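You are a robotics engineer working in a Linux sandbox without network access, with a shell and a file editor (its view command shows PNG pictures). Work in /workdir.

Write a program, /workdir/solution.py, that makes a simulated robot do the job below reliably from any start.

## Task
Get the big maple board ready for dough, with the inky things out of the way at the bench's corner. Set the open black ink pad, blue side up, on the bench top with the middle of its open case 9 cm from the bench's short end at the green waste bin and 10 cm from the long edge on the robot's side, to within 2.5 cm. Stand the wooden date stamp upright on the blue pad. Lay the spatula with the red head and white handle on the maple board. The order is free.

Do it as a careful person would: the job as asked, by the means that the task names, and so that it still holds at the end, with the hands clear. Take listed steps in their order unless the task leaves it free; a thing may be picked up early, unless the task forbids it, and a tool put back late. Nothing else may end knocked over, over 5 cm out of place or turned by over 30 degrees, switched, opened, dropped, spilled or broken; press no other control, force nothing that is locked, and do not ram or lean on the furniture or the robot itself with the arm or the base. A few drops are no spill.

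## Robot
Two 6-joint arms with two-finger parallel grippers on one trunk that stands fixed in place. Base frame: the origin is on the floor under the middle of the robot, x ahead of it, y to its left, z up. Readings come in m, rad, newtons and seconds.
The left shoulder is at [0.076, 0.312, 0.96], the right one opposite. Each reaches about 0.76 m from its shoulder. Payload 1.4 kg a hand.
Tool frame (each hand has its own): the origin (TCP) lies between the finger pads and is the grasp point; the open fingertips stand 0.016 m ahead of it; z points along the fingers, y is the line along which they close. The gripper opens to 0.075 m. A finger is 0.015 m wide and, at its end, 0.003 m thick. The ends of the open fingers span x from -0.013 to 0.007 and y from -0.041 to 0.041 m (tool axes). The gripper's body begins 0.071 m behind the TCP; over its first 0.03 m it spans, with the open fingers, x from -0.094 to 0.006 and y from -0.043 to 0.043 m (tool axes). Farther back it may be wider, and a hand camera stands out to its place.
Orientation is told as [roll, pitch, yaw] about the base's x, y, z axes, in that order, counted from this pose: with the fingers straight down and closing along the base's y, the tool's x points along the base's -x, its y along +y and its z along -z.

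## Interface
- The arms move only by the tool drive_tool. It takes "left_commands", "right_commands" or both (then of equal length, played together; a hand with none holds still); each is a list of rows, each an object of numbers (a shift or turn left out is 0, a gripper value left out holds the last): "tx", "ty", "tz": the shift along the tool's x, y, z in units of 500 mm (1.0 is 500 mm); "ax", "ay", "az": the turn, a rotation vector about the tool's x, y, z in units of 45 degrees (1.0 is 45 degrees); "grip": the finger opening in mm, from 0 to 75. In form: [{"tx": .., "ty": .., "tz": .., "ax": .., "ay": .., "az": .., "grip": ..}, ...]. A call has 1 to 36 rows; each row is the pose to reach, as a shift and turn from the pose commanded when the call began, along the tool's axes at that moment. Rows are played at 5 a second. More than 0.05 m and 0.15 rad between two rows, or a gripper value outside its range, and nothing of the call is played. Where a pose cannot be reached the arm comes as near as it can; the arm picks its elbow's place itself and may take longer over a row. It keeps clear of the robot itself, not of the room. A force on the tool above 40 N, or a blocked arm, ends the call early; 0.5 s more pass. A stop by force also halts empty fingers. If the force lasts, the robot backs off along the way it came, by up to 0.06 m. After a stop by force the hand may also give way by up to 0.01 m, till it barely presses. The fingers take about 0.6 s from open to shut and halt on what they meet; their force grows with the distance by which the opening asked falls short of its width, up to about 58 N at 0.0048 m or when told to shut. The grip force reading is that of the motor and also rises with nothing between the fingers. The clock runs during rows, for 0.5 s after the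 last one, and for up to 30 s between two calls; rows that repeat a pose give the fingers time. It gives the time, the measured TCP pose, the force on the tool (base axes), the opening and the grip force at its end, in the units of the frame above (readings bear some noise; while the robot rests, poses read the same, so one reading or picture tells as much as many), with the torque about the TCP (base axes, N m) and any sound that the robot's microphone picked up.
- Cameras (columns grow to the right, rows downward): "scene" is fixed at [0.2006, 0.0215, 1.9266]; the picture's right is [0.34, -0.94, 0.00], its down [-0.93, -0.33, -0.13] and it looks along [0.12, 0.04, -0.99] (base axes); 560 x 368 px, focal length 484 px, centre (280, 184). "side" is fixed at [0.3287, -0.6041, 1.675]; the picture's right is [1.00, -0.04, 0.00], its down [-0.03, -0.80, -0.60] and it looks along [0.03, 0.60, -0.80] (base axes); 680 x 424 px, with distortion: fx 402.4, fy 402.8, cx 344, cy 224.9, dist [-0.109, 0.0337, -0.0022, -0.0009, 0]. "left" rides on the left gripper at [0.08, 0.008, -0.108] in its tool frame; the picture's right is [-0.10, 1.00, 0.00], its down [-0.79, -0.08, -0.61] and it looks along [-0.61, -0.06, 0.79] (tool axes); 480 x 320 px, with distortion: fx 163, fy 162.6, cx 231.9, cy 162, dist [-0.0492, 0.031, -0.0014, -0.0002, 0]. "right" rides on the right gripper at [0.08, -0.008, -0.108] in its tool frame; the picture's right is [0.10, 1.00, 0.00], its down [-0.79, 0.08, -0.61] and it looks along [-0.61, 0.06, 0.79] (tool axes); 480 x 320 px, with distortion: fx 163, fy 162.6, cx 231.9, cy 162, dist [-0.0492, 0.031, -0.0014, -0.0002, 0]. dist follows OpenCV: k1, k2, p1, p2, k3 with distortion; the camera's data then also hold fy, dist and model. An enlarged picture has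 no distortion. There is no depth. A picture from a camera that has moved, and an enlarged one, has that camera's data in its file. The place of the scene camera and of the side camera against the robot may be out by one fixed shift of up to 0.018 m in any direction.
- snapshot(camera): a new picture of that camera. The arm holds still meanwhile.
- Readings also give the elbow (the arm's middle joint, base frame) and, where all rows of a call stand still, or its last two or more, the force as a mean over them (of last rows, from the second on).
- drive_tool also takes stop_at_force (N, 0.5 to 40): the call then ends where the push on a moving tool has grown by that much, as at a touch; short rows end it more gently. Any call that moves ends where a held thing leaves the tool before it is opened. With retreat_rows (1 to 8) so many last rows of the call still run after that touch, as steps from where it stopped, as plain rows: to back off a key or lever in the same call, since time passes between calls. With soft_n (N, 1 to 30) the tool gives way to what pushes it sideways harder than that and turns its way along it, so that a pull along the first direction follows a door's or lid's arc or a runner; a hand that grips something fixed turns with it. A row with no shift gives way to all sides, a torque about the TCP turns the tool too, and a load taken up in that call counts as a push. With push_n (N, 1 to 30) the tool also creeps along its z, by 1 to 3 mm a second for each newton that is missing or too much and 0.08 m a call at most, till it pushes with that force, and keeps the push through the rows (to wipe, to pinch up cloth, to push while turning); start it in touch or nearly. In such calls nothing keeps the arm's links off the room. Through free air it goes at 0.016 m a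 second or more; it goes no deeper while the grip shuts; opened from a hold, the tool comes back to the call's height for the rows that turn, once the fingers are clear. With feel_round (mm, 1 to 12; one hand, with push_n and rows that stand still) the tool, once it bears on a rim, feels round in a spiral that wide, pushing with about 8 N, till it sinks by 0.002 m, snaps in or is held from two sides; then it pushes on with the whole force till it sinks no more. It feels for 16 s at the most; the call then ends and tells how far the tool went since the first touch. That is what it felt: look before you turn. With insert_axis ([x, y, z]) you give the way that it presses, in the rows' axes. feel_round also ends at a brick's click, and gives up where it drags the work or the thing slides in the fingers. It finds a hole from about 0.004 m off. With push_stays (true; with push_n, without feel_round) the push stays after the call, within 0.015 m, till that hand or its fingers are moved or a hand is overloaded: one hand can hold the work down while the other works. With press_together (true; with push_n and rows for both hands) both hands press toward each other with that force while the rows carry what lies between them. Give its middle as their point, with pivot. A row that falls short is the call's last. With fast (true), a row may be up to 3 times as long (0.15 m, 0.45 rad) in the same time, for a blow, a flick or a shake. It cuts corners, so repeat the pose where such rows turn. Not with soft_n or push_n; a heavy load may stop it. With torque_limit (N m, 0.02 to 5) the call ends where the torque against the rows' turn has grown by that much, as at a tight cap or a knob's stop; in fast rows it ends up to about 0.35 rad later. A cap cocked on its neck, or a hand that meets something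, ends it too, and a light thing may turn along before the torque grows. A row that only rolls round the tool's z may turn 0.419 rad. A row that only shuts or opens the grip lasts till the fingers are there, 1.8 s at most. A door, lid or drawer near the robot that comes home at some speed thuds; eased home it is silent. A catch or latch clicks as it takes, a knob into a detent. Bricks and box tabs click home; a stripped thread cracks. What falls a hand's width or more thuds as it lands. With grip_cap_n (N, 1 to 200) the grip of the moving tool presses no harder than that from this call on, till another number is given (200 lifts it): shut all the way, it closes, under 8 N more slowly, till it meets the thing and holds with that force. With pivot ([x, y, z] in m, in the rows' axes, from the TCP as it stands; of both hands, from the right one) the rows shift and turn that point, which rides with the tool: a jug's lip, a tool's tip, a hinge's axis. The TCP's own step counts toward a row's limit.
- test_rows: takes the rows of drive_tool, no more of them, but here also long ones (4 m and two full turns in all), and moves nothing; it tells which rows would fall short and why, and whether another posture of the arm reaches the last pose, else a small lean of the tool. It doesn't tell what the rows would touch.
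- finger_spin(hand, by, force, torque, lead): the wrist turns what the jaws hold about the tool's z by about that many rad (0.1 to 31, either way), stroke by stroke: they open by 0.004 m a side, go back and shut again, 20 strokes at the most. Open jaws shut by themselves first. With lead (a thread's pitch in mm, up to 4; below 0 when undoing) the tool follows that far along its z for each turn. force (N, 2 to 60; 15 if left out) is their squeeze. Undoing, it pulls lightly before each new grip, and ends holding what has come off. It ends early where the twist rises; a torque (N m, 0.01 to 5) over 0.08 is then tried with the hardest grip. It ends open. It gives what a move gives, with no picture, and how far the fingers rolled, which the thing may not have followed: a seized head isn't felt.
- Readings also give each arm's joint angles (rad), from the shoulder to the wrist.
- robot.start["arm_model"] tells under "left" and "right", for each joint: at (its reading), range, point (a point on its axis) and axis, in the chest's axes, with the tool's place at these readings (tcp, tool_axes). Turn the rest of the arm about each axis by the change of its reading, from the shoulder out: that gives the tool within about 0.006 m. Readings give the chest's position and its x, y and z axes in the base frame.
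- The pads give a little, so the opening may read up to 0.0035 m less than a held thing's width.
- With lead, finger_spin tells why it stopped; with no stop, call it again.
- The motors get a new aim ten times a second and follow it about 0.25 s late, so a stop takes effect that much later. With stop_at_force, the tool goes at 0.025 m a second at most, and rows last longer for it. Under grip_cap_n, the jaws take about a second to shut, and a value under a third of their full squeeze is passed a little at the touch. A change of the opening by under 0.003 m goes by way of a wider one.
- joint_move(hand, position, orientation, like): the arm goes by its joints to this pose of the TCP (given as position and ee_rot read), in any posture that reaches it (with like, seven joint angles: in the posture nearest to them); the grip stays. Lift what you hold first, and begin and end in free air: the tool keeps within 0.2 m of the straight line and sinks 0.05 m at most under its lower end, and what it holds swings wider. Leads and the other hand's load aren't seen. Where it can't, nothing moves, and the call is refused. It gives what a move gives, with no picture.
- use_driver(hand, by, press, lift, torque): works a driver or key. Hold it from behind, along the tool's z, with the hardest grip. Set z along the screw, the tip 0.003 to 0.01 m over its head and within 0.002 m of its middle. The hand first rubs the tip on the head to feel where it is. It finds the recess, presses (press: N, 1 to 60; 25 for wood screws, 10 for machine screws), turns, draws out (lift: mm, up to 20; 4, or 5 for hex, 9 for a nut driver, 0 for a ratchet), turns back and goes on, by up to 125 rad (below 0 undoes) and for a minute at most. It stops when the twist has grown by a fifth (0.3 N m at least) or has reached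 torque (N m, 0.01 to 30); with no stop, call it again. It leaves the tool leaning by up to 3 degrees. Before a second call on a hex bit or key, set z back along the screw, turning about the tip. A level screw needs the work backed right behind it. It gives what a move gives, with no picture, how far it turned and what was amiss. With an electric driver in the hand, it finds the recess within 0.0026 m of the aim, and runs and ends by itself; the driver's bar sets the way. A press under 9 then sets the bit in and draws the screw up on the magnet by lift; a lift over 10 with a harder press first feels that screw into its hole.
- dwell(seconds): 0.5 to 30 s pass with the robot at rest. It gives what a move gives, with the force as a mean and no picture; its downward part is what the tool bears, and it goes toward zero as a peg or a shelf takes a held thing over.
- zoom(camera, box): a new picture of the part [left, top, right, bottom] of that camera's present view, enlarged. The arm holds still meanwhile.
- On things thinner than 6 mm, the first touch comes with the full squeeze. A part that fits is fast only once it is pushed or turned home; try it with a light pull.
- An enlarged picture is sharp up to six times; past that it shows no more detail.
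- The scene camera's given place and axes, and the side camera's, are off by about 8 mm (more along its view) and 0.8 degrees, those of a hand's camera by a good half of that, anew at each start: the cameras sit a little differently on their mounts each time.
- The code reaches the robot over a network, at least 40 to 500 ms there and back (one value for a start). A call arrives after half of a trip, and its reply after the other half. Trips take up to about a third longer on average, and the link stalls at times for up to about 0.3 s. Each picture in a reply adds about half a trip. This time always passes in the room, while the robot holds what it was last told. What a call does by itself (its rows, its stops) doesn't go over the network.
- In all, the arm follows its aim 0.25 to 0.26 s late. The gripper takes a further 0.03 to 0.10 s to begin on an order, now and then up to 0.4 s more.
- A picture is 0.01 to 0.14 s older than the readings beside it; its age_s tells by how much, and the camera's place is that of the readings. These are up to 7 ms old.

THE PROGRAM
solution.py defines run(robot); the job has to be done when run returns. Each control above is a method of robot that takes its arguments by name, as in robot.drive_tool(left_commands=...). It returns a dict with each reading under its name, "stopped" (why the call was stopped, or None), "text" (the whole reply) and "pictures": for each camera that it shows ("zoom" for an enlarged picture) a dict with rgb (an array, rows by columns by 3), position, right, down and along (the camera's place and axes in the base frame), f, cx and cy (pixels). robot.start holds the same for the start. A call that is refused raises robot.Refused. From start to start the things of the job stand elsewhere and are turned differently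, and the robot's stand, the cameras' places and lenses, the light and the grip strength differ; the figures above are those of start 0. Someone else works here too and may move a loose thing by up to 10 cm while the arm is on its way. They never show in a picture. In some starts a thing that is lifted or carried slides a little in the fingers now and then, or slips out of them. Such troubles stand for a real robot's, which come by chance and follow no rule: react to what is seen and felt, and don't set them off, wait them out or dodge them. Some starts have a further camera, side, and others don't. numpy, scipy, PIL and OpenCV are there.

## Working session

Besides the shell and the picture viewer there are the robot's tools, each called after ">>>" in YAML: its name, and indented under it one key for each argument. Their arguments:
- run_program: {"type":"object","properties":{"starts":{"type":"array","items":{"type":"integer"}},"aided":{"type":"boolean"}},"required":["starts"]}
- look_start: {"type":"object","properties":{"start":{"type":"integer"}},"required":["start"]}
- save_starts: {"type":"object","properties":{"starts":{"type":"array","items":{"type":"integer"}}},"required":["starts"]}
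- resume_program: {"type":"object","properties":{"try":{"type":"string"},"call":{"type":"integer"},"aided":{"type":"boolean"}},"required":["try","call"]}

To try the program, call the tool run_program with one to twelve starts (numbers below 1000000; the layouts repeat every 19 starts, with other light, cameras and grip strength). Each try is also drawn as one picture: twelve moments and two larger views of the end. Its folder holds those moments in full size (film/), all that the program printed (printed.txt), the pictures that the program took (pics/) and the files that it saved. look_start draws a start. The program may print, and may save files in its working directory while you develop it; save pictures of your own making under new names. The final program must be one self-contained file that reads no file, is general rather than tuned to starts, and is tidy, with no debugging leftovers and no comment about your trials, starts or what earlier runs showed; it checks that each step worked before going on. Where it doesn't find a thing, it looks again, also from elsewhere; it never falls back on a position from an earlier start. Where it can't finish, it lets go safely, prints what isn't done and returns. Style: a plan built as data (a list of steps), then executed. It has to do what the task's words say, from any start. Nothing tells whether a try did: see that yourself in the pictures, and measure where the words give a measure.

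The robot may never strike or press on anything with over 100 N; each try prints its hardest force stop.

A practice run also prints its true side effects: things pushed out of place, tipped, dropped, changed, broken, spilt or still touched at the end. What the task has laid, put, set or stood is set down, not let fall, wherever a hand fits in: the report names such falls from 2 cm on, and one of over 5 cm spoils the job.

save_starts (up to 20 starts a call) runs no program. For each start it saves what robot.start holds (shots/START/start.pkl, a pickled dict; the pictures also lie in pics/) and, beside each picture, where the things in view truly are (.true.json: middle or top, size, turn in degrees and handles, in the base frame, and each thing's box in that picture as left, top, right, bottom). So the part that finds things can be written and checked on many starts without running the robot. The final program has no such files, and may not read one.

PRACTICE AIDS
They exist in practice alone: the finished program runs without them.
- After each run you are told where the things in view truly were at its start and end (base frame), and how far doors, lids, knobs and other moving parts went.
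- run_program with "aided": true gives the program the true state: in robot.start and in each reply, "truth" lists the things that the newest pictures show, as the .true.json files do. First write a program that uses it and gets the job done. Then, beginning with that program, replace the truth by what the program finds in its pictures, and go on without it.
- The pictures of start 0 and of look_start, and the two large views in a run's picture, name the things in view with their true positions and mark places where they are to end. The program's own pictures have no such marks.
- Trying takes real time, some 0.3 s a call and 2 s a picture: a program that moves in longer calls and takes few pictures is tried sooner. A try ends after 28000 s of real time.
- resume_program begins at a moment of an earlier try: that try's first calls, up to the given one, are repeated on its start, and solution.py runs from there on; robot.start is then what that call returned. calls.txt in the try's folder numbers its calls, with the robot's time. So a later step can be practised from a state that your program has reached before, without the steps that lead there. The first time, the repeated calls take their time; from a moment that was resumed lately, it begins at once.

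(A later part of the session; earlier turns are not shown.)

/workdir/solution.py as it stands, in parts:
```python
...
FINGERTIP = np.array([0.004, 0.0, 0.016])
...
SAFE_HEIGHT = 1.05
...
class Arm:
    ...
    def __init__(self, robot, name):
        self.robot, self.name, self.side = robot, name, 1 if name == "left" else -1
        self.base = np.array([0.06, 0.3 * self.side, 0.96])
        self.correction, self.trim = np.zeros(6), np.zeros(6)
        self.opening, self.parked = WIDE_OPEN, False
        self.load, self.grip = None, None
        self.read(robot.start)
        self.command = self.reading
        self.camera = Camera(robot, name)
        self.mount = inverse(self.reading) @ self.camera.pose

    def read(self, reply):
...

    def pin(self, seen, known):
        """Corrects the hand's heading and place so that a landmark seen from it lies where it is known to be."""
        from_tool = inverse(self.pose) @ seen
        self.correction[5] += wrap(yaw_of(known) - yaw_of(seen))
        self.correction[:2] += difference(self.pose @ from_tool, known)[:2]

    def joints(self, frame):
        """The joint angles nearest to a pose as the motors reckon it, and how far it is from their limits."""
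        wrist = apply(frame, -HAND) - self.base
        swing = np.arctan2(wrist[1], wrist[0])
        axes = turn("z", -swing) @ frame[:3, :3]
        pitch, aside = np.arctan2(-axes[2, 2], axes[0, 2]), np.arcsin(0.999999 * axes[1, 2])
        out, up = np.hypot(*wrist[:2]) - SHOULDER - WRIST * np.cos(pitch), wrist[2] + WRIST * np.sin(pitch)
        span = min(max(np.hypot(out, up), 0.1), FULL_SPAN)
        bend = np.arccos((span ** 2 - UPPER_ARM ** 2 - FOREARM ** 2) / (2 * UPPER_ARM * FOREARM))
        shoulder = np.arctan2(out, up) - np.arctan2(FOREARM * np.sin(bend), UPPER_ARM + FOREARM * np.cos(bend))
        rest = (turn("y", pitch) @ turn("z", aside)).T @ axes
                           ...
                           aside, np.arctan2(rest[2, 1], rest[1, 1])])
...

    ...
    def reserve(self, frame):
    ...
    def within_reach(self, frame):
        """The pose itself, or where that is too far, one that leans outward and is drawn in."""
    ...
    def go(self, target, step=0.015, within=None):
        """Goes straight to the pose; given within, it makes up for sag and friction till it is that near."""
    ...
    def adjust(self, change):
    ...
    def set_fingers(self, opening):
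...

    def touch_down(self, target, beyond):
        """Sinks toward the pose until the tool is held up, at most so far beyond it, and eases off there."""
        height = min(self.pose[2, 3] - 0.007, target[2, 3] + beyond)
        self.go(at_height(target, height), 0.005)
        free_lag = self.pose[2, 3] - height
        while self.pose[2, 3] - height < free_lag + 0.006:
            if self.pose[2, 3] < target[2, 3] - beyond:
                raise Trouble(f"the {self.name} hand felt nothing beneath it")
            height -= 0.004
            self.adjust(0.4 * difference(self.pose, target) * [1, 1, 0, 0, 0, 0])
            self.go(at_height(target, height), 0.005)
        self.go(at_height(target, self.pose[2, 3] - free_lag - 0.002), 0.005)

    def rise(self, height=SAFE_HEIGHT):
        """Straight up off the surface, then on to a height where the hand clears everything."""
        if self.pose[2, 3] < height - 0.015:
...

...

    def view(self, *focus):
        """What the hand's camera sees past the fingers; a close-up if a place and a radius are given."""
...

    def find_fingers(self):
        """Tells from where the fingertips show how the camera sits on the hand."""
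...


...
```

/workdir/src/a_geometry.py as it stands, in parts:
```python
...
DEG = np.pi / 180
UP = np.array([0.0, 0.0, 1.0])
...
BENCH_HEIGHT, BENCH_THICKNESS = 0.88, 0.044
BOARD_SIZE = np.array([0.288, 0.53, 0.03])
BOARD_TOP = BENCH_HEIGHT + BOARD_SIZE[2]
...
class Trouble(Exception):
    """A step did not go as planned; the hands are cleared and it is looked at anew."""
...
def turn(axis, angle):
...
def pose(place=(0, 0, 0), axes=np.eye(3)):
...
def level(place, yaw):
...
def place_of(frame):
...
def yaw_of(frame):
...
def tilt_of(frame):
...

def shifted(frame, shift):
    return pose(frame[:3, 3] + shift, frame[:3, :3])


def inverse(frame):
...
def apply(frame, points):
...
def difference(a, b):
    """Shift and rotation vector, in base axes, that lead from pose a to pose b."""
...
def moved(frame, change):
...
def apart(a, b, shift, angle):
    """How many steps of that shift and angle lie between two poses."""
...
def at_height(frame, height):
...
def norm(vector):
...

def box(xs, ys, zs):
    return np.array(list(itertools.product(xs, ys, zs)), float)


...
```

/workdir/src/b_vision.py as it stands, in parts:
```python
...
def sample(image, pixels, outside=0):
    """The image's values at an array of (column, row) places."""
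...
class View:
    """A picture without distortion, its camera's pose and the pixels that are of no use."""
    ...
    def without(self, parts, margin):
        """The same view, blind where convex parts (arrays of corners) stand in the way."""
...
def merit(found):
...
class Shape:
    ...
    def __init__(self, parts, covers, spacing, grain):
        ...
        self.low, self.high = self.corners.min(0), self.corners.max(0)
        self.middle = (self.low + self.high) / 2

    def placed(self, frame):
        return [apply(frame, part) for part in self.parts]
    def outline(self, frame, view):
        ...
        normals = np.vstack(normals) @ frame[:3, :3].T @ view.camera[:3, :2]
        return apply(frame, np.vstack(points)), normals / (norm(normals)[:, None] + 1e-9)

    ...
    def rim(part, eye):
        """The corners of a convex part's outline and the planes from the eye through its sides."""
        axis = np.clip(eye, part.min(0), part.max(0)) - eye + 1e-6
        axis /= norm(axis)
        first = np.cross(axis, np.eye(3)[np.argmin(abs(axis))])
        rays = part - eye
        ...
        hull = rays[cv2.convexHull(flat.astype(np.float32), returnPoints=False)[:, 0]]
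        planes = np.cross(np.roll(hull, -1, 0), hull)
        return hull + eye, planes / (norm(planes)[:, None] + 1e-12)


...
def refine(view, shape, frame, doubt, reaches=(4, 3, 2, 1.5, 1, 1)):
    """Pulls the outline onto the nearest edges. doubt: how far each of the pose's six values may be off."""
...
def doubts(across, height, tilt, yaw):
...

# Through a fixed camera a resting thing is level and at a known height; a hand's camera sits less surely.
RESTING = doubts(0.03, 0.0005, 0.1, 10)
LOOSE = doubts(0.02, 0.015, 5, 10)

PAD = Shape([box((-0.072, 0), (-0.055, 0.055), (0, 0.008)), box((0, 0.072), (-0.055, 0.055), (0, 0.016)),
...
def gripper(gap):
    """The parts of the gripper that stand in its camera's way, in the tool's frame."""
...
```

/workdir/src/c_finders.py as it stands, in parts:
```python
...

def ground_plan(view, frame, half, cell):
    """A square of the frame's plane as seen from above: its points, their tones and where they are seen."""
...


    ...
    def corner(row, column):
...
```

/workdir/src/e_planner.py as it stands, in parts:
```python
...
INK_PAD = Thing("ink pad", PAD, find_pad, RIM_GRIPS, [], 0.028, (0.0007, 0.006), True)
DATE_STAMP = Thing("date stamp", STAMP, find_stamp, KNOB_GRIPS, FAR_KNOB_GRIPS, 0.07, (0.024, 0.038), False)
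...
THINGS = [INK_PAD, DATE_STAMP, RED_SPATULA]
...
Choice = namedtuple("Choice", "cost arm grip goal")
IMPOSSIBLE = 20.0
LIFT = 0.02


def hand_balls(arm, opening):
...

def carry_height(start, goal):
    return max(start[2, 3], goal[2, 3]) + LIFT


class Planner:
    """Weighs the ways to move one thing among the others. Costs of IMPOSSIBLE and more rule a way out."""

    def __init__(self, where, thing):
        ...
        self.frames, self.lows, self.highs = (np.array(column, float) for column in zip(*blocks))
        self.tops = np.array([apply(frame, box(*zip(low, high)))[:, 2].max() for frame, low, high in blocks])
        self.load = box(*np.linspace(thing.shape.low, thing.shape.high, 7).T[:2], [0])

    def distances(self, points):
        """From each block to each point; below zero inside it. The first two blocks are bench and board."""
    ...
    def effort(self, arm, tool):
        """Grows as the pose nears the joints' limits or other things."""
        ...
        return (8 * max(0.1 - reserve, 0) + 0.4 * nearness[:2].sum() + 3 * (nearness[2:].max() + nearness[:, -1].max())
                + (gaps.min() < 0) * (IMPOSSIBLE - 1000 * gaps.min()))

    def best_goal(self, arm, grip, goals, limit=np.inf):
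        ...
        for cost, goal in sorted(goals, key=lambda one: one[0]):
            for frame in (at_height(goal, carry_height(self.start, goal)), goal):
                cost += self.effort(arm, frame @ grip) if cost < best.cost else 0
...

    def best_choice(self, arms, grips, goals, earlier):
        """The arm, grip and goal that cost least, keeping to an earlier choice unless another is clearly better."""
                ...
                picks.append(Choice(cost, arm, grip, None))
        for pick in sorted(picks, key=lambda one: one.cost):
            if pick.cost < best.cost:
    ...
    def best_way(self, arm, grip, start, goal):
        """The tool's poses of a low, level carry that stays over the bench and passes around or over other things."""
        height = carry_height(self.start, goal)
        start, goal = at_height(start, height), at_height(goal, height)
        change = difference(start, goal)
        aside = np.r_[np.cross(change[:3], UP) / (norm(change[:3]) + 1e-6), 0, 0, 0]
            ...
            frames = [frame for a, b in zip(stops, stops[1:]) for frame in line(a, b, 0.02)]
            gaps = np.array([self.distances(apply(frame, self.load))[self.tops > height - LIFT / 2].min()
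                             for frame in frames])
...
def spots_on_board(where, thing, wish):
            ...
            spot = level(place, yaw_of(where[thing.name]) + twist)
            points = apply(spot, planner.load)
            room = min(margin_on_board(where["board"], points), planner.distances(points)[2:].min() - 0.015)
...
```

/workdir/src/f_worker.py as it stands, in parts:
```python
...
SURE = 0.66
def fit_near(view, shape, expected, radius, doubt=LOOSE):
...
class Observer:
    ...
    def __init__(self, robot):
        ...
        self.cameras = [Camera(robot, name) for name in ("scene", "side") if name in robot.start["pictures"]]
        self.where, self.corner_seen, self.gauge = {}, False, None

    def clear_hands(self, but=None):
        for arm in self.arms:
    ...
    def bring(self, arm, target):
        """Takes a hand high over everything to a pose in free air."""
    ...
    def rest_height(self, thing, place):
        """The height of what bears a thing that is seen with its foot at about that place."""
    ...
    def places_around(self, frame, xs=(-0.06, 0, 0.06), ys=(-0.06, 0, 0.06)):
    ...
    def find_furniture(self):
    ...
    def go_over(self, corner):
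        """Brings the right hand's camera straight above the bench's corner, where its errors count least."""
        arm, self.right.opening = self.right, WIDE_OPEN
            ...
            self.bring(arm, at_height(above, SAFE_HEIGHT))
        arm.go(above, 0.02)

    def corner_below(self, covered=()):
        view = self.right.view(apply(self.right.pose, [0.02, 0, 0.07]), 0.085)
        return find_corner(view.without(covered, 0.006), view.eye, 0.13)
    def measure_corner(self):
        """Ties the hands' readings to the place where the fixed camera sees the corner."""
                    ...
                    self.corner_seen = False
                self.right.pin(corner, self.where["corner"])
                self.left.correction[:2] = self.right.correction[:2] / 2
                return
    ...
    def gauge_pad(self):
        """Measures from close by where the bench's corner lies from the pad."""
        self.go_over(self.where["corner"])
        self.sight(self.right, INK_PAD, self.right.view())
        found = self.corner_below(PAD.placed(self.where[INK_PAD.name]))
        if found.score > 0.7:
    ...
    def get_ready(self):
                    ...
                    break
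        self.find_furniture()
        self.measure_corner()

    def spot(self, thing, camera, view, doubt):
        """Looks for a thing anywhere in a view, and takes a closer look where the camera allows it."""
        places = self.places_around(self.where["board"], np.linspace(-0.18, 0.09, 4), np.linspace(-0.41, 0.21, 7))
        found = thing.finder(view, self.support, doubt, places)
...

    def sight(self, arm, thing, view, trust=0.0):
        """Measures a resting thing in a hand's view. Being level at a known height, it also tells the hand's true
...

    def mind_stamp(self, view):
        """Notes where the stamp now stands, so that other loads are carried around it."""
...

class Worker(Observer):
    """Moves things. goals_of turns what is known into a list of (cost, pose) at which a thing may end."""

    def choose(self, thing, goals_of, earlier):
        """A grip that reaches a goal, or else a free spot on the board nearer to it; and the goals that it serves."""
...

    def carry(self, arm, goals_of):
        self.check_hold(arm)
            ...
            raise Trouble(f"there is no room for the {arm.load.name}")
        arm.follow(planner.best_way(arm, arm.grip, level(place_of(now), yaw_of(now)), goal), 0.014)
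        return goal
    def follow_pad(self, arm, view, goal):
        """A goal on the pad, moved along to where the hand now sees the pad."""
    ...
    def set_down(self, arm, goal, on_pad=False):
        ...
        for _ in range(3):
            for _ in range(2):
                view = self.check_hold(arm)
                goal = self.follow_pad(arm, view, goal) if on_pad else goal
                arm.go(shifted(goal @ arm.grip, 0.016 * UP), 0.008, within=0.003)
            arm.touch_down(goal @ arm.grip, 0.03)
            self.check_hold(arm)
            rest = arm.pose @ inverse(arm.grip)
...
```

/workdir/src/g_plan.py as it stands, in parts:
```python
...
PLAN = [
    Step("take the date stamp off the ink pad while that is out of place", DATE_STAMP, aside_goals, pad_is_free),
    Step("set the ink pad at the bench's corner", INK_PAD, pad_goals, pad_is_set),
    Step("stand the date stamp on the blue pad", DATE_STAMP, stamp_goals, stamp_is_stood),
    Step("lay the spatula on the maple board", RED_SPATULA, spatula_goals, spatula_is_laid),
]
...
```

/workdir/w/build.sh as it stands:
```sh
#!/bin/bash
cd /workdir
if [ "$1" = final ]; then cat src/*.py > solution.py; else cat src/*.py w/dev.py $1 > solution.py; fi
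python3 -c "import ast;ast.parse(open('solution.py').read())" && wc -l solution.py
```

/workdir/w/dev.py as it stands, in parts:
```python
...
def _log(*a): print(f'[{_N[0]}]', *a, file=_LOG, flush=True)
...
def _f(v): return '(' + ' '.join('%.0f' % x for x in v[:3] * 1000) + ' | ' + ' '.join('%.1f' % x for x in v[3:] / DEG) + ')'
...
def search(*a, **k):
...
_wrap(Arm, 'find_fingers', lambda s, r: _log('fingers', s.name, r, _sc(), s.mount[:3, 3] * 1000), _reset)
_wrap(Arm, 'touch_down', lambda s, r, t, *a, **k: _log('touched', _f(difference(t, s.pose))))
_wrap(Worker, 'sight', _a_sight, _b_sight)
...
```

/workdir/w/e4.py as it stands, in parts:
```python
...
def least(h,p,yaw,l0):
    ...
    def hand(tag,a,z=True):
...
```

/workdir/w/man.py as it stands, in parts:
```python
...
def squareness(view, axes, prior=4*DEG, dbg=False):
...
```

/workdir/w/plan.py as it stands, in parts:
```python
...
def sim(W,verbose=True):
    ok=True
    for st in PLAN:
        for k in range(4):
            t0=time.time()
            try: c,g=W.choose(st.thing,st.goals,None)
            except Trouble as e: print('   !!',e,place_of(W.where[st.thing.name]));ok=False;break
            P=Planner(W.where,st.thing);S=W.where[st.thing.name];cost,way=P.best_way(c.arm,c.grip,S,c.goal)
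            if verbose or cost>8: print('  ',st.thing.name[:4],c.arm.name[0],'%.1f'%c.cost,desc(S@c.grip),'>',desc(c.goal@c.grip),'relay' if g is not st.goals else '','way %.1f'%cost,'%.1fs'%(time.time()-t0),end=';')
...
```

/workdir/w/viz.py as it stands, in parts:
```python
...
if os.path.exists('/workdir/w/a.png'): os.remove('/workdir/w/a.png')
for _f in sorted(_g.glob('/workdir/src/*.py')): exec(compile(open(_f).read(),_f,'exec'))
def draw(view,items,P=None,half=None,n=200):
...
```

```bash
cd /workdir && cat > w/ed.py <<'EOF'
def sub(path, old, new, count=1):
    s=open(path).read(); assert s.count(old)>=1, (path, old[:60]); open(path,'w').write(s.replace(old,new,count))
def between(path, a, b, new):
    s=open(path).read(); i=s.index(a); j=s.index(b,i) if b else len(s); open(path,'w').write(s[:i]+new+s[j:])
A,B,C,D,E,F,G=['/workdir/src/'+n+'.py' for n in 'a_geometry b_vision c_finders d_arm e_planner f_worker g_plan'.split()]
DEV='/workdir/w/dev.py'
EOF
cp -r src bak/src_015; cat > w/t.py <<'EOF'
from ed import *
sub(B,'''# Through a fixed camera a resting thing is level and at a known height; a hand's camera sits less surely.
RESTING = doubts(0.03, 0.0005, 0.1, 10)
LOOSE = doubts(0.02, 0.015, 5, 10)
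''','''# How far a thing may be from where it is expected: seen by a fixed camera, seen by a hand, held in a hand.
RESTING = doubts(0.03, 0.0005, 0.1, 10)
LOOSE = doubts(0.02, 0.015, 1.5, 10)
HELD = doubts(0.004, 0.004, 2, 3)
''')
sub(C,'def ground_plan(','''def squareness(view, axes, spread):
    """The small turn of the camera that makes the straight edges of bench, board and room run along the axes.
    spread is that turn's covariance before the picture; the turn is given with its covariance after it."""
    lines = cv2.createLineSegmentDetector().detect(cv2.cvtColor(view.rgb, cv2.COLOR_RGB2GRAY))[0]
    if lines is None:
        return np.zeros(3), spread
    ends = lines.reshape(-1, 2, 2)
    ends = ends[(norm(ends[:, 1] - ends[:, 0]) > 18) & (sample(view.blind, ends.mean(1), 1) < 0.3)]
    lengths, rays = norm(ends[:, 1] - ends[:, 0])[:, None], unit(view.rays(ends))
    planes = unit(np.cross(rays[:, 0], rays[:, 1]))
    scatter = (0.5 + 15 / lengths * np.sqrt(1 - (rays.mean(1) @ axes) ** 2)) * DEG
    grid = box(*[np.linspace(-3.5, 3.5, 29)] * 3)
    grid = grid[norm(grid) < 3.6]
    turns = grid @ np.linalg.cholesky(spread).T
    misses = (planes @ axes + np.tensordot(turns, np.cross(planes[:, None], axes.T), (1, 2))) / scatter
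    odds = ((lengths / 20) ** 2 * DEG / scatter * np.exp(-misses ** 2 / 2)).sum(2)
    evidence = (np.log1p(odds).sum(1) - norm(grid) ** 2) / 2
    weights = np.exp(evidence - evidence.max())
    return np.average(turns, 0, weights), np.cov(turns.T, aweights=weights, bias=True)


def ground_plan(''')
sub(A,'def box(xs','''def unit(vector):
    return vector / (norm(vector)[..., None] + 1e-12)


def box(xs''')
sub(B,'normals / (norm(normals)[:, None] + 1e-9)','unit(normals)')
sub(B,'''        axis = np.clip(eye, part.min(0), part.max(0)) - eye + 1e-6
        axis /= norm(axis)
''','''        axis = unit(np.clip(eye, part.min(0), part.max(0)) - eye + 1e-6)
''')
sub(B,'''        planes = np.cross(np.roll(hull, -1, 0), hull)
        return hull + eye, planes / (norm(planes)[:, None] + 1e-12)''','''        return hull + eye, unit(np.cross(np.roll(hull, -1, 0), hull))''')

sub(D,'''        self.correction, self.trim = np.zeros(6), np.zeros(6)
''','''        self.correction, self.trim = np.zeros(6), np.zeros(6)
        self.bench_axes, self.spread = np.eye(3), np.eye(3) * (4 * DEG) ** 2
''')
between(D,'    def pin(self','    def joints(','')
between(D,'    def touch_down(','    def rise(','''    def touch_down(self, target, beyond):
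        """Sinks toward the pose, at most so far beyond it; tells whether the tool was held up, and then eases off."""
        height = min(self.pose[2, 3] - 0.007, target[2, 3] + 0.012)
        self.go(at_height(target, height), 0.005)
        free_lag = self.pose[2, 3] - height
        while self.pose[2, 3] - height < free_lag + 0.006:
            if self.pose[2, 3] < target[2, 3] - beyond:
                return False
            height -= 0.004
            self.adjust(0.4 * difference(self.pose, target) * [1, 1, 0, 0, 0, 0])
            self.go(at_height(target, height), 0.005)
        self.go(at_height(target, self.pose[2, 3] - free_lag - 0.002), 0.005)
        return True

''')
between(D,'    def view(self, *focus):','    def find_fingers','''    def past_fingers(self, view):
        view = View(view.rgb, self.pose @ self.mount, view.focal, view.centre, view.blind)
        return view.without([apply(self.pose, part) for part in gripper(self.gap)], 0.0015)

    def view(self):
        """What the hand's camera sees. The straight edges in it also tell how the hand is truly turned."""
        drift = min(0.7 + apart(self.camera.pose, self.pose @ self.mount, 0.15, 0.7), 2) * DEG
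        view = self.past_fingers(self.camera.view())
        change, self.spread = squareness(view, self.bench_axes, self.spread + np.eye(3) * drift ** 2)
        self.correction[3:] += change
        self.camera.pose = self.pose @ self.mount
        return self.past_fingers(view)

    def close_up(self, place, radius):
        self.camera.pose = self.pose @ self.mount
        return self.past_fingers(self.camera.close_up(place, radius))

''')

sub(E,'LIFT = 0.02\n','LIFT = 0.02\nCARRY_HEIGHT = BOARD_TOP + LIFT\n')
between(E,'def carry_height(','class Planner','')
sub(E,'at_height(goal, carry_height(self.start, goal))','at_height(goal, CARRY_HEIGHT)')
sub(E,'''        height = carry_height(self.start, goal)
        start, goal = at_height(start, height), at_height(goal, height)
''','''        start, goal = at_height(start, CARRY_HEIGHT), at_height(goal, CARRY_HEIGHT)
''')
sub(E,'self.tops > height - LIFT / 2','self.tops > BOARD_TOP + LIFT / 2')
sub(E,'''                + (gaps.min() < 0) * (IMPOSSIBLE - 1000 * gaps.min()))
''','''                + 4 * np.clip(1 - gaps[1].min() / 0.01, 0, 1) ** 2 + (gaps.min() < 0) * (IMPOSSIBLE - 1000 * gaps.min()))

    def overhang(self, grip):
        """The height of the free space under the pinched rim: pressing on it there would tip the thing."""
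        rim = apply(self.start, apply(grip, FINGERTIP) * [1.3, 1.3, 0])
        return max(self.distances(rim[None])[:2].min(), 0) * self.thing.flat
''')
between(E,'    def best_choice(','        for pick in sorted','''    def best_choice(self, arms, grips, goals, leanings):
        """The arm, grip and goal that cost least. leanings: earlier choices with a cost for straying from them."""
        picks, best = [], Choice(IMPOSSIBLE, None, None, None)
        for arm, (cost, grip) in itertools.product(arms, grips):
            cost += self.effort(arm, self.start @ grip)
            if cost < IMPOSSIBLE:
                cost += min(self.effort(arm, shifted(self.start @ grip, 2 * LIFT * UP)), 1.5)
                cost += 150 * self.overhang(grip)
                for other in leanings:
                    stray = 1 if arm is not other.arm else min(apart(other.grip, grip, 0.1, 0.8), 1)
                    cost += other.cost * stray - min(other.cost, 0)
                picks.append(Choice(cost, arm, grip, None))
''')

sub(F,'''        self.where, self.corner_seen, self.gauge = {}, False, None
''','''        self.where, self.corner_seen, self.gauge = {}, False, None
        self.tried = {thing.name: [] for thing in THINGS}
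''')
sub(F,'''        view = self.right.view(apply(self.right.pose, [0.02, 0, 0.07]), 0.085)''','''        view = self.right.close_up(apply(self.right.pose, [0.02, 0, 0.07]), 0.085)''')
sub(F,'''        """Brings the right hand's camera straight above the bench's corner, where its errors count least."""''','''        """Brings the right hand's camera straight above the bench's corner and gives its view."""''')
sub(F,'''        arm.go(above, 0.02)

''','''        arm.go(above, 0.02)
        return arm.view()

''')
sub(F,'''        self.go_over(self.where["corner"])
        self.sight(self.right, INK_PAD, self.right.view())
''','''        self.sight(self.right, INK_PAD, self.go_over(self.where["corner"]))
''')
sub(F,'''                self.right.pin(corner, self.where["corner"])
''','''                self.right.correction[:2] += difference(corner, self.where["corner"])[:2]
''')
sub(F,'''        self.find_furniture()
        self.measure_corner()
''','''        self.find_furniture()
        for arm in self.arms:
            arm.bench_axes = self.where["board"][:3, :3]
            arm.view()
        self.measure_corner()
''')
between(F,'    def sight(','    def mind_stamp','''    def slope(self, thing, frame):
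        """The turn that a flat thing at that pose would have from leaning on the board's nearest edge."""
        board = self.where["board"]
        local = apply(inverse(board), place_of(frame))
        axis = np.argmax((abs(local) - BOARD_SIZE / 2)[:2])
        outward = board[:3, axis] * np.sign(local[axis])
        beyond = (apply(frame, thing.shape.corners) - place_of(board)) @ outward - BOARD_SIZE[axis] / 2
        across = beyond.min() < 0.015 and beyond.max() > 0.05 and np.ptp(beyond) > 0.09
        return np.cross(UP, outward) * np.arcsin(BOARD_SIZE[2] / beyond.max()) if across else np.zeros(3)

    def sight(self, arm, thing, view, trust=0.0):
        """Measures a resting thing in a hand's view. Since it lies at a known height, it also tells the hand's true
        height; within trust of its known place, it is the hand that is taken to be off, not the thing."""
        expected = self.where[thing.name]
        found = fit_near(view, thing.shape, levelled(expected), 0.04)
        if merit(found) < 0.85:
            other = thing.finder(view, self.support, LOOSE, self.places_around(expected))
            if merit(other) > merit(found) + 0.02:
                found = fit_near(view, thing.shape, other.pose, 0.01)
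        frame, slope = levelled(found.pose, thing.shape.middle), self.slope(thing, found.pose)
        floor = self.rest_height(thing, place_of(frame))
        if slope.any():
            leaning = fit_near(view, thing.shape, moved(frame, np.r_[0, 0, 0, slope]), 0.02, doubts(0.02, 0.015, 5, 10))
            if merit(leaning) > merit(found) + 0.01 and tilt_of(leaning.pose) > 6 * DEG:
                found, frame, floor = leaning, leaning.pose, BENCH_HEIGHT
        if merit(found) < SURE:
            raise Trouble(f"the {arm.name} hand does not see the {thing.name}")
        if thing is DATE_STAMP and apart(frame, expected, np.inf, 90 * DEG) > 1:
            frame = frame @ level((0, 0, 0), np.pi)
        error = difference(frame, expected)[:2]
        error = np.r_[error * (norm(error) < trust), floor - apply(frame, thing.shape.foot)[:, 2].min()]
        arm.correction[:3] += error
        self.where[thing.name] = shifted(frame, error)

''')
sub(A,'def shifted(','''def levelled(frame, pivot=np.zeros(3)):
    return level(apply(frame, pivot), yaw_of(frame)) @ pose(-pivot)


def shifted(''')
sub(B,'''        self.middle = (self.low + self.high) / 2
''','''        self.middle = (self.low + self.high) / 2
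        self.foot = box(*np.linspace(self.low, self.high, 7).T[:2], [0])
''')
sub(E,'''        self.load = box(*np.linspace(thing.shape.low, thing.shape.high, 7).T[:2], [0])
''','')
sub(E,'apply(frame, self.load))[self.tops > BOARD_TOP + LIFT / 2].min()\n                             for frame in frames])','apply(frame, self.thing.shape.foot))[self.tall].min() for frame in frames])')
sub(E,'''        self.tops = np.array([apply(frame, box(*zip(low, high)))[:, 2].max() for frame, low, high in blocks])
''','''        self.tall = [apply(frame, high)[2] > BOARD_TOP + LIFT / 2 for frame, _, high in blocks]
''')
sub(E,'apply(spot, planner.load)','apply(spot, thing.shape.foot)')
between(F,'    def choose(','    def carry(','''    def choose(self, thing, goals_of, leanings):
        """A grip that reaches a goal, or else a free spot on the board nearer to it; and the goals that it serves."""
        planner, goals = Planner(self.where, thing), goals_of(self.where)
        choice = planner.best_choice(self.arms, thing.grips, goals, leanings)
        if not choice and goals:
            goals_of = functools.partial(spots_on_board, thing=thing, wish=place_of(goals[0][1]))
            choice = planner.best_choice(self.arms, thing.grips + thing.spare_grips, goals_of(self.where), leanings)
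        if not choice:
            raise Trouble(f"no hand can get at the {thing.name}")
        return choice, goals_of

    def approach(self, thing, goals_of):
        """Brings the open fingers to the thing in stages, looking after each, and follows it if it has moved.
        It keeps to the grip it has chosen unless another is clearly better, and shuns those that came to nothing."""
        failed, chosen, aims = self.tried[thing.name], [], 0
        for _ in range(14):
            choice, served = self.choose(thing, goals_of, failed + chosen)
            self.tried[thing.name] = failed + [choice._replace(cost=-1.0)]
            arm, grasp = choice.arm, self.where[thing.name] @ choice.grip
            poised = shifted(grasp, 0.016 * thing.flat * UP)
            near = arm.within_reach(shifted(grasp, 0.015 * UP - 0.03 * grasp[:3, 2]))
            above = arm.within_reach(lookout(grasp))
            miss, arm.opening = apart(arm.pose, poised, 0.003, 0.09), thing.opening
            if miss < 0.6 + 0.4 * aims + 0.6 * thing.flat:
                return choice, served
            if miss < 4 or apart(arm.pose, near, 0.016, 0.22) < 1:
                arm.go(poised, 0.008, within=0.002)
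                aims += 1
            elif apart(arm.pose, above, 0.05, 0.5) < 1 or apart(arm.pose, near, 0.025, 0.4) < 1:
                arm.go(near, within=0.006)
            else:
                self.bring(arm, above)
            view = arm.view()
            if thing is INK_PAD and DATE_STAMP.name in self.where:
                self.mind_stamp(view)
            # On its way to the corner the pad is placed by the hand's measure of that corner.
            far_pad = thing is INK_PAD and apart(self.where[thing.name], choice.goal, 0.08, np.inf) > 1
            first_look = not chosen or chosen[0].arm is not arm
            self.sight(arm, thing, view, 0.03 * (first_look and not far_pad))
            chosen = [choice._replace(cost=1.5)]
        raise Trouble(f"the hand did not get to the {thing.name}")

    def check_hold(self, arm):
        """Measures how the load now sits in the fingers; gives a view of what lies beyond it."""
        if arm.gap < arm.load.width[0] / 3:
            raise Trouble(f"the {arm.load.name} is no longer in the hand")
        view, shape, pivot = arm.view(), arm.load.shape, FINGERTIP * arm.load.flat
        before = arm.pose @ inverse(arm.grip)
        guesses = [arm.pose @ pose(pivot, turn("y", swing * DEG)) @ pose(-pivot) @ inverse(arm.grip)
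                   for swing in range(-30, 31, 6)]
        found = max(search(view, shape, guesses, 0.015, HELD) + [refine(view, shape, before, HELD)],
                    key=lambda one: merit(one) - 0.03 * apart(one.pose, before, 0.01, 0.1))
        if found.score > SURE:
            arm.grip = inverse(found.pose) @ arm.pose
        return view.without(shape.placed(arm.pose @ inverse(arm.grip)), 0.0015)

    def pick_up(self, arm, thing, grip):
        start = self.where[thing.name]
        if thing.flat:
            arm.touch_down(start @ grip, 0.007)
        arm.set_fingers(0)
        if not thing.width[0] < arm.gap < thing.width[1]:
            arm.set_fingers(thing.opening)
            raise Trouble(f"the fingers missed the {thing.name}")
        arm.load, arm.grip, self.tried[thing.name] = thing, inverse(start) @ arm.pose, []
        arm.go(shifted(arm.pose, LIFT * UP), 0.008, within=0.006)

''')
sub(F,'level(place_of(now), yaw_of(now))','levelled(now)')
sub(F,'''            for _ in range(2):
                view = self.check_hold(arm)
                goal = self.follow_pad(arm, view, goal) if on_pad else goal
                arm.go(shifted(goal @ arm.grip, 0.016 * UP), 0.008, within=0.003)
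            arm.touch_down(goal @ arm.grip, 0.03)
''','''            for height in (min(CARRY_HEIGHT - goal[2, 3], 0.03), 0.018):
                view = self.check_hold(arm)
                goal = self.follow_pad(arm, view, goal) if on_pad else goal
                arm.go(shifted(goal @ arm.grip, height * UP), 0.008, within=0.004)
            if not arm.touch_down(goal @ arm.grip, 0.025):
                raise Trouble(f"the {arm.name} hand felt nothing beneath the {arm.load.name}")
''')
sub(F,'class Worker(Observer):','''def lookout(grasp):
    """A pose high over everything, not leaning much, from which the fingers point at a grasp."""
    excess = max(np.arccos(np.clip(-grasp[2, 2], -1, 1)) - 42 * DEG, 0)
    frame = moved(grasp, np.r_[0, 0, 0, excess * unit(np.cross(grasp[:3, 2], -UP))])
    frame = shifted(frame, 0.02 * frame[:3, 0])
    return shifted(frame, frame[:3, 2] * (SAFE_HEIGHT - frame[2, 3]) / frame[2, 2])


class Worker(Observer):''')
sub(DEV,"_log('touched', _f(","_log('touched', r, _f(")
sub('/workdir/w/plan.py',"W.choose(st.thing,st.goals,None)","W.choose(st.thing,st.goals,[])")
sub('/workdir/w/plan.py',"cost,way=P.best_way(c.arm,c.grip,S,c.goal)","way=P.best_way(c.arm,c.grip,S,c.goal);cost=10*(way[1][2,3]-way[0][2,3]>.03);lo=lookout(S@c.grip);lw=c.arm.within_reach(lo);cost+=20*(c.arm.reserve(lw)<0)")
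sub('/workdir/w/plan.py',"for st in PLAN:","for st in PLAN[-3:]:")
EOF
python3 w/t.py && w/build.sh && python3 w/plan.py | cut -c1-210
```

```text
1408 solution.py
0   ink  r 1.5 h-0 l26 r0 > h-0 l26 r0  way 0.0 0.3s;   date r 0.2 h51 l44 r0 > h-60 l44 r0  way 0.0 0.5s;   spat l 2.6 h-90 l12 r0 > h-90 l12 r0  way 0.0 0.8s;
1   ink  r 1.4 h-0 l38 r0 > h-0 l38 r0  way 0.0 0.2s;   date l 0.3 h-0 l52 r0 > h-60 l52 r0  way 0.0 0.4s;   spat l 2.7 h-90 l12 r0 > h-90 l12 r0  way 0.0 0.7s;
2   ink  r 1.1 h-0 l26 r0 > h-0 l26 r0  way 0.0 0.2s;   date r 0.5 h11 l60 r0 > h-10 l60 r0  way 0.0 0.3s;   spat l 2.8 h-90 l18 r0 > h-90 l18 r0  way 0.0 0.7s;
3   ink  r 1.1 h-0 l26 r0 > h-0 l26 r0  way 0.0 0.3s;   date r 0.4 h4 l56 r0 > h70 l56 r0  way 0.0 0.4s;   spat l 2.4 h-91 l12 r0 > h-91 l12 r0  way 0.0 0.7s;
4   ink  r 1.1 h-0 l26 r0 > h-0 l26 r0  way 0.0 0.3s;   date l 1.4 h-8 l60 r0 > h-60 l60 r0  way 0.0 0.3s;   spat l 2.7 h-90 l12 r0 > h-90 l12 r0  way 0.0 0.7s;
5   ink  r 2.0 h-0 l50 r0 > h-0 l50 r0  way 0.0 0.2s;   date r 0.0 h-12 l36 r0 > h-40 l36 r0  way 0.0 0.4s;   spat l 2.8 h-90 l18 r0 > h-90 l18 r0  way 0.0 0.7s;
6   ink  r 1.3 h-0 l34 r0 > h-0 l34 r0  way 0.0 0.3s;   date l 0.5 h-23 l56 r0 > h-20 l56 r0  way 0.0 0.4s;   spat l 2.7 h-89 l12 r0 > h-89 l12 r0  way 0.0 0.7s;
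7   ink  r 1.4 h-0 l38 r0 > h-0 l38 r0  way 0.0 0.2s;   date r 6.6 h35 l78 r-35 > h20 l78 r-35 relay way 0.0 1.0s;   date r 0.2 h13 l44 r0 > h40 l44 r0  way 0.0 0.4s;   spat l 7.0 h-91 l27 r12 > h-91 l27 r12  w
8   ink  r 1.3 h-0 l34 r0 > h-0 l34 r0  way 0.0 0.3s;   date l 1.6 h-12 l60 r0 > h-12 l60 r0 relay way 0.0 1.3s;   date r 0.4 h18 l56 r0 > h70 l56 r0  way 0.0 0.4s;   spat l 3.9 h-90 l24 r0 > h-90 l24 r0  way 0
9   ink  r 1.1 h-0 l26 r0 > h-0 l26 r0  way 0.0 0.2s;   date r 0.4 h2 l56 r0 > h10 l56 r0  way 0.0 0.3s;   spat l 4.3 h-94 l13 r6 > h-94 l13 r6  way 0.0 0.8s;
10   ink  r 1.1 h-0 l26 r0 > h-0 l26 r0  way 0.0 0.2s;   date l 0.7 h-59 l60 r0 > h-40 l60 r0  way 0.0 0.4s;   spat l 2.7 h-85 l24 r0 > h-85 l24 r0  way 0.0 0.7s;
11   ink  r 1.4 h-0 l38 r0 > h-0 l38 r0  way 0.0 0.2s;   date l 0.5 h-63 l56 r0 > h-20 l56 r0  way 0.0 0.4s;   spat l 2.7 h-90 l12 r0 > h-90 l12 r0  way 0.0 0.7s;
12   ink  r 1.1 h-0 l26 r0 > h-0 l26 r0  way 0.0 0.2s;   date l 2.0 h21 l60 r0 > h-84 l60 r0  way 0.0 0.4s;   spat l 2.7 h-90 l12 r0 > h-90 l12 r0  way 0.0 0.7s;
13   ink  r 1.1 h-0 l26 r0 > h-0 l26 r0  way 0.0 0.2s;   date r 0.5 h20 l60 r0 > h40 l60 r0  way 0.0 0.3s;   spat l 6.4 h85 l42 r0 > h25 l42 r0  way 20.0 1.1s;
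14   ink  r 1.4 h-0 l38 r0 > h-0 l38 r0  way 0.0 0.2s;   date r 4.0 h33 l60 r0 > h-60 l60 r0  way 0.0 0.4s;   spat l 2.6 h-90 l12 r0 > h-90 l12 r0  way 0.0 0.8s;
15   ink  r 1.1 h-0 l26 r0 > h-0 l26 r0  way 0.0 0.3s;   date r 0.9 h47 l60 r0 > h-50 l60 r0  way 0.0 0.4s;   spat l 2.8 h-90 l18 r0 > h-90 l18 r0  way 0.0 0.6s;
16   ink  r 1.2 h-0 l30 r0 > h-0 l30 r0  way 0.0 0.2s;   date r 0.5 h2 l60 r0 > h40 l60 r0  way 0.0 0.3s;   spat l 2.7 h-90 l12 r0 > h-90 l12 r0  way 0.0 0.6s;
17   ink  r 1.2 h-0 l30 r0 > h-0 l30 r0  way 0.0 0.2s;   date r 0.3 h14 l52 r0 > h-30 l52 r0  way 0.0 0.3s;   spat l 2.7 h-90 l12 r0 > h-90 l12 r0  way 0.0 0.6s;
18   ink  r 1.2 h-0 l30 r0 > h-0 l30 r0  way 0.0 0.2s;   date r 0.5 h29 l56 r0 > h30 l56 r0  way 0.0 0.3s;   spat l 2.7 h-90 l12 r0 > h-90 l12 r0  way 0.0 0.7s;
```

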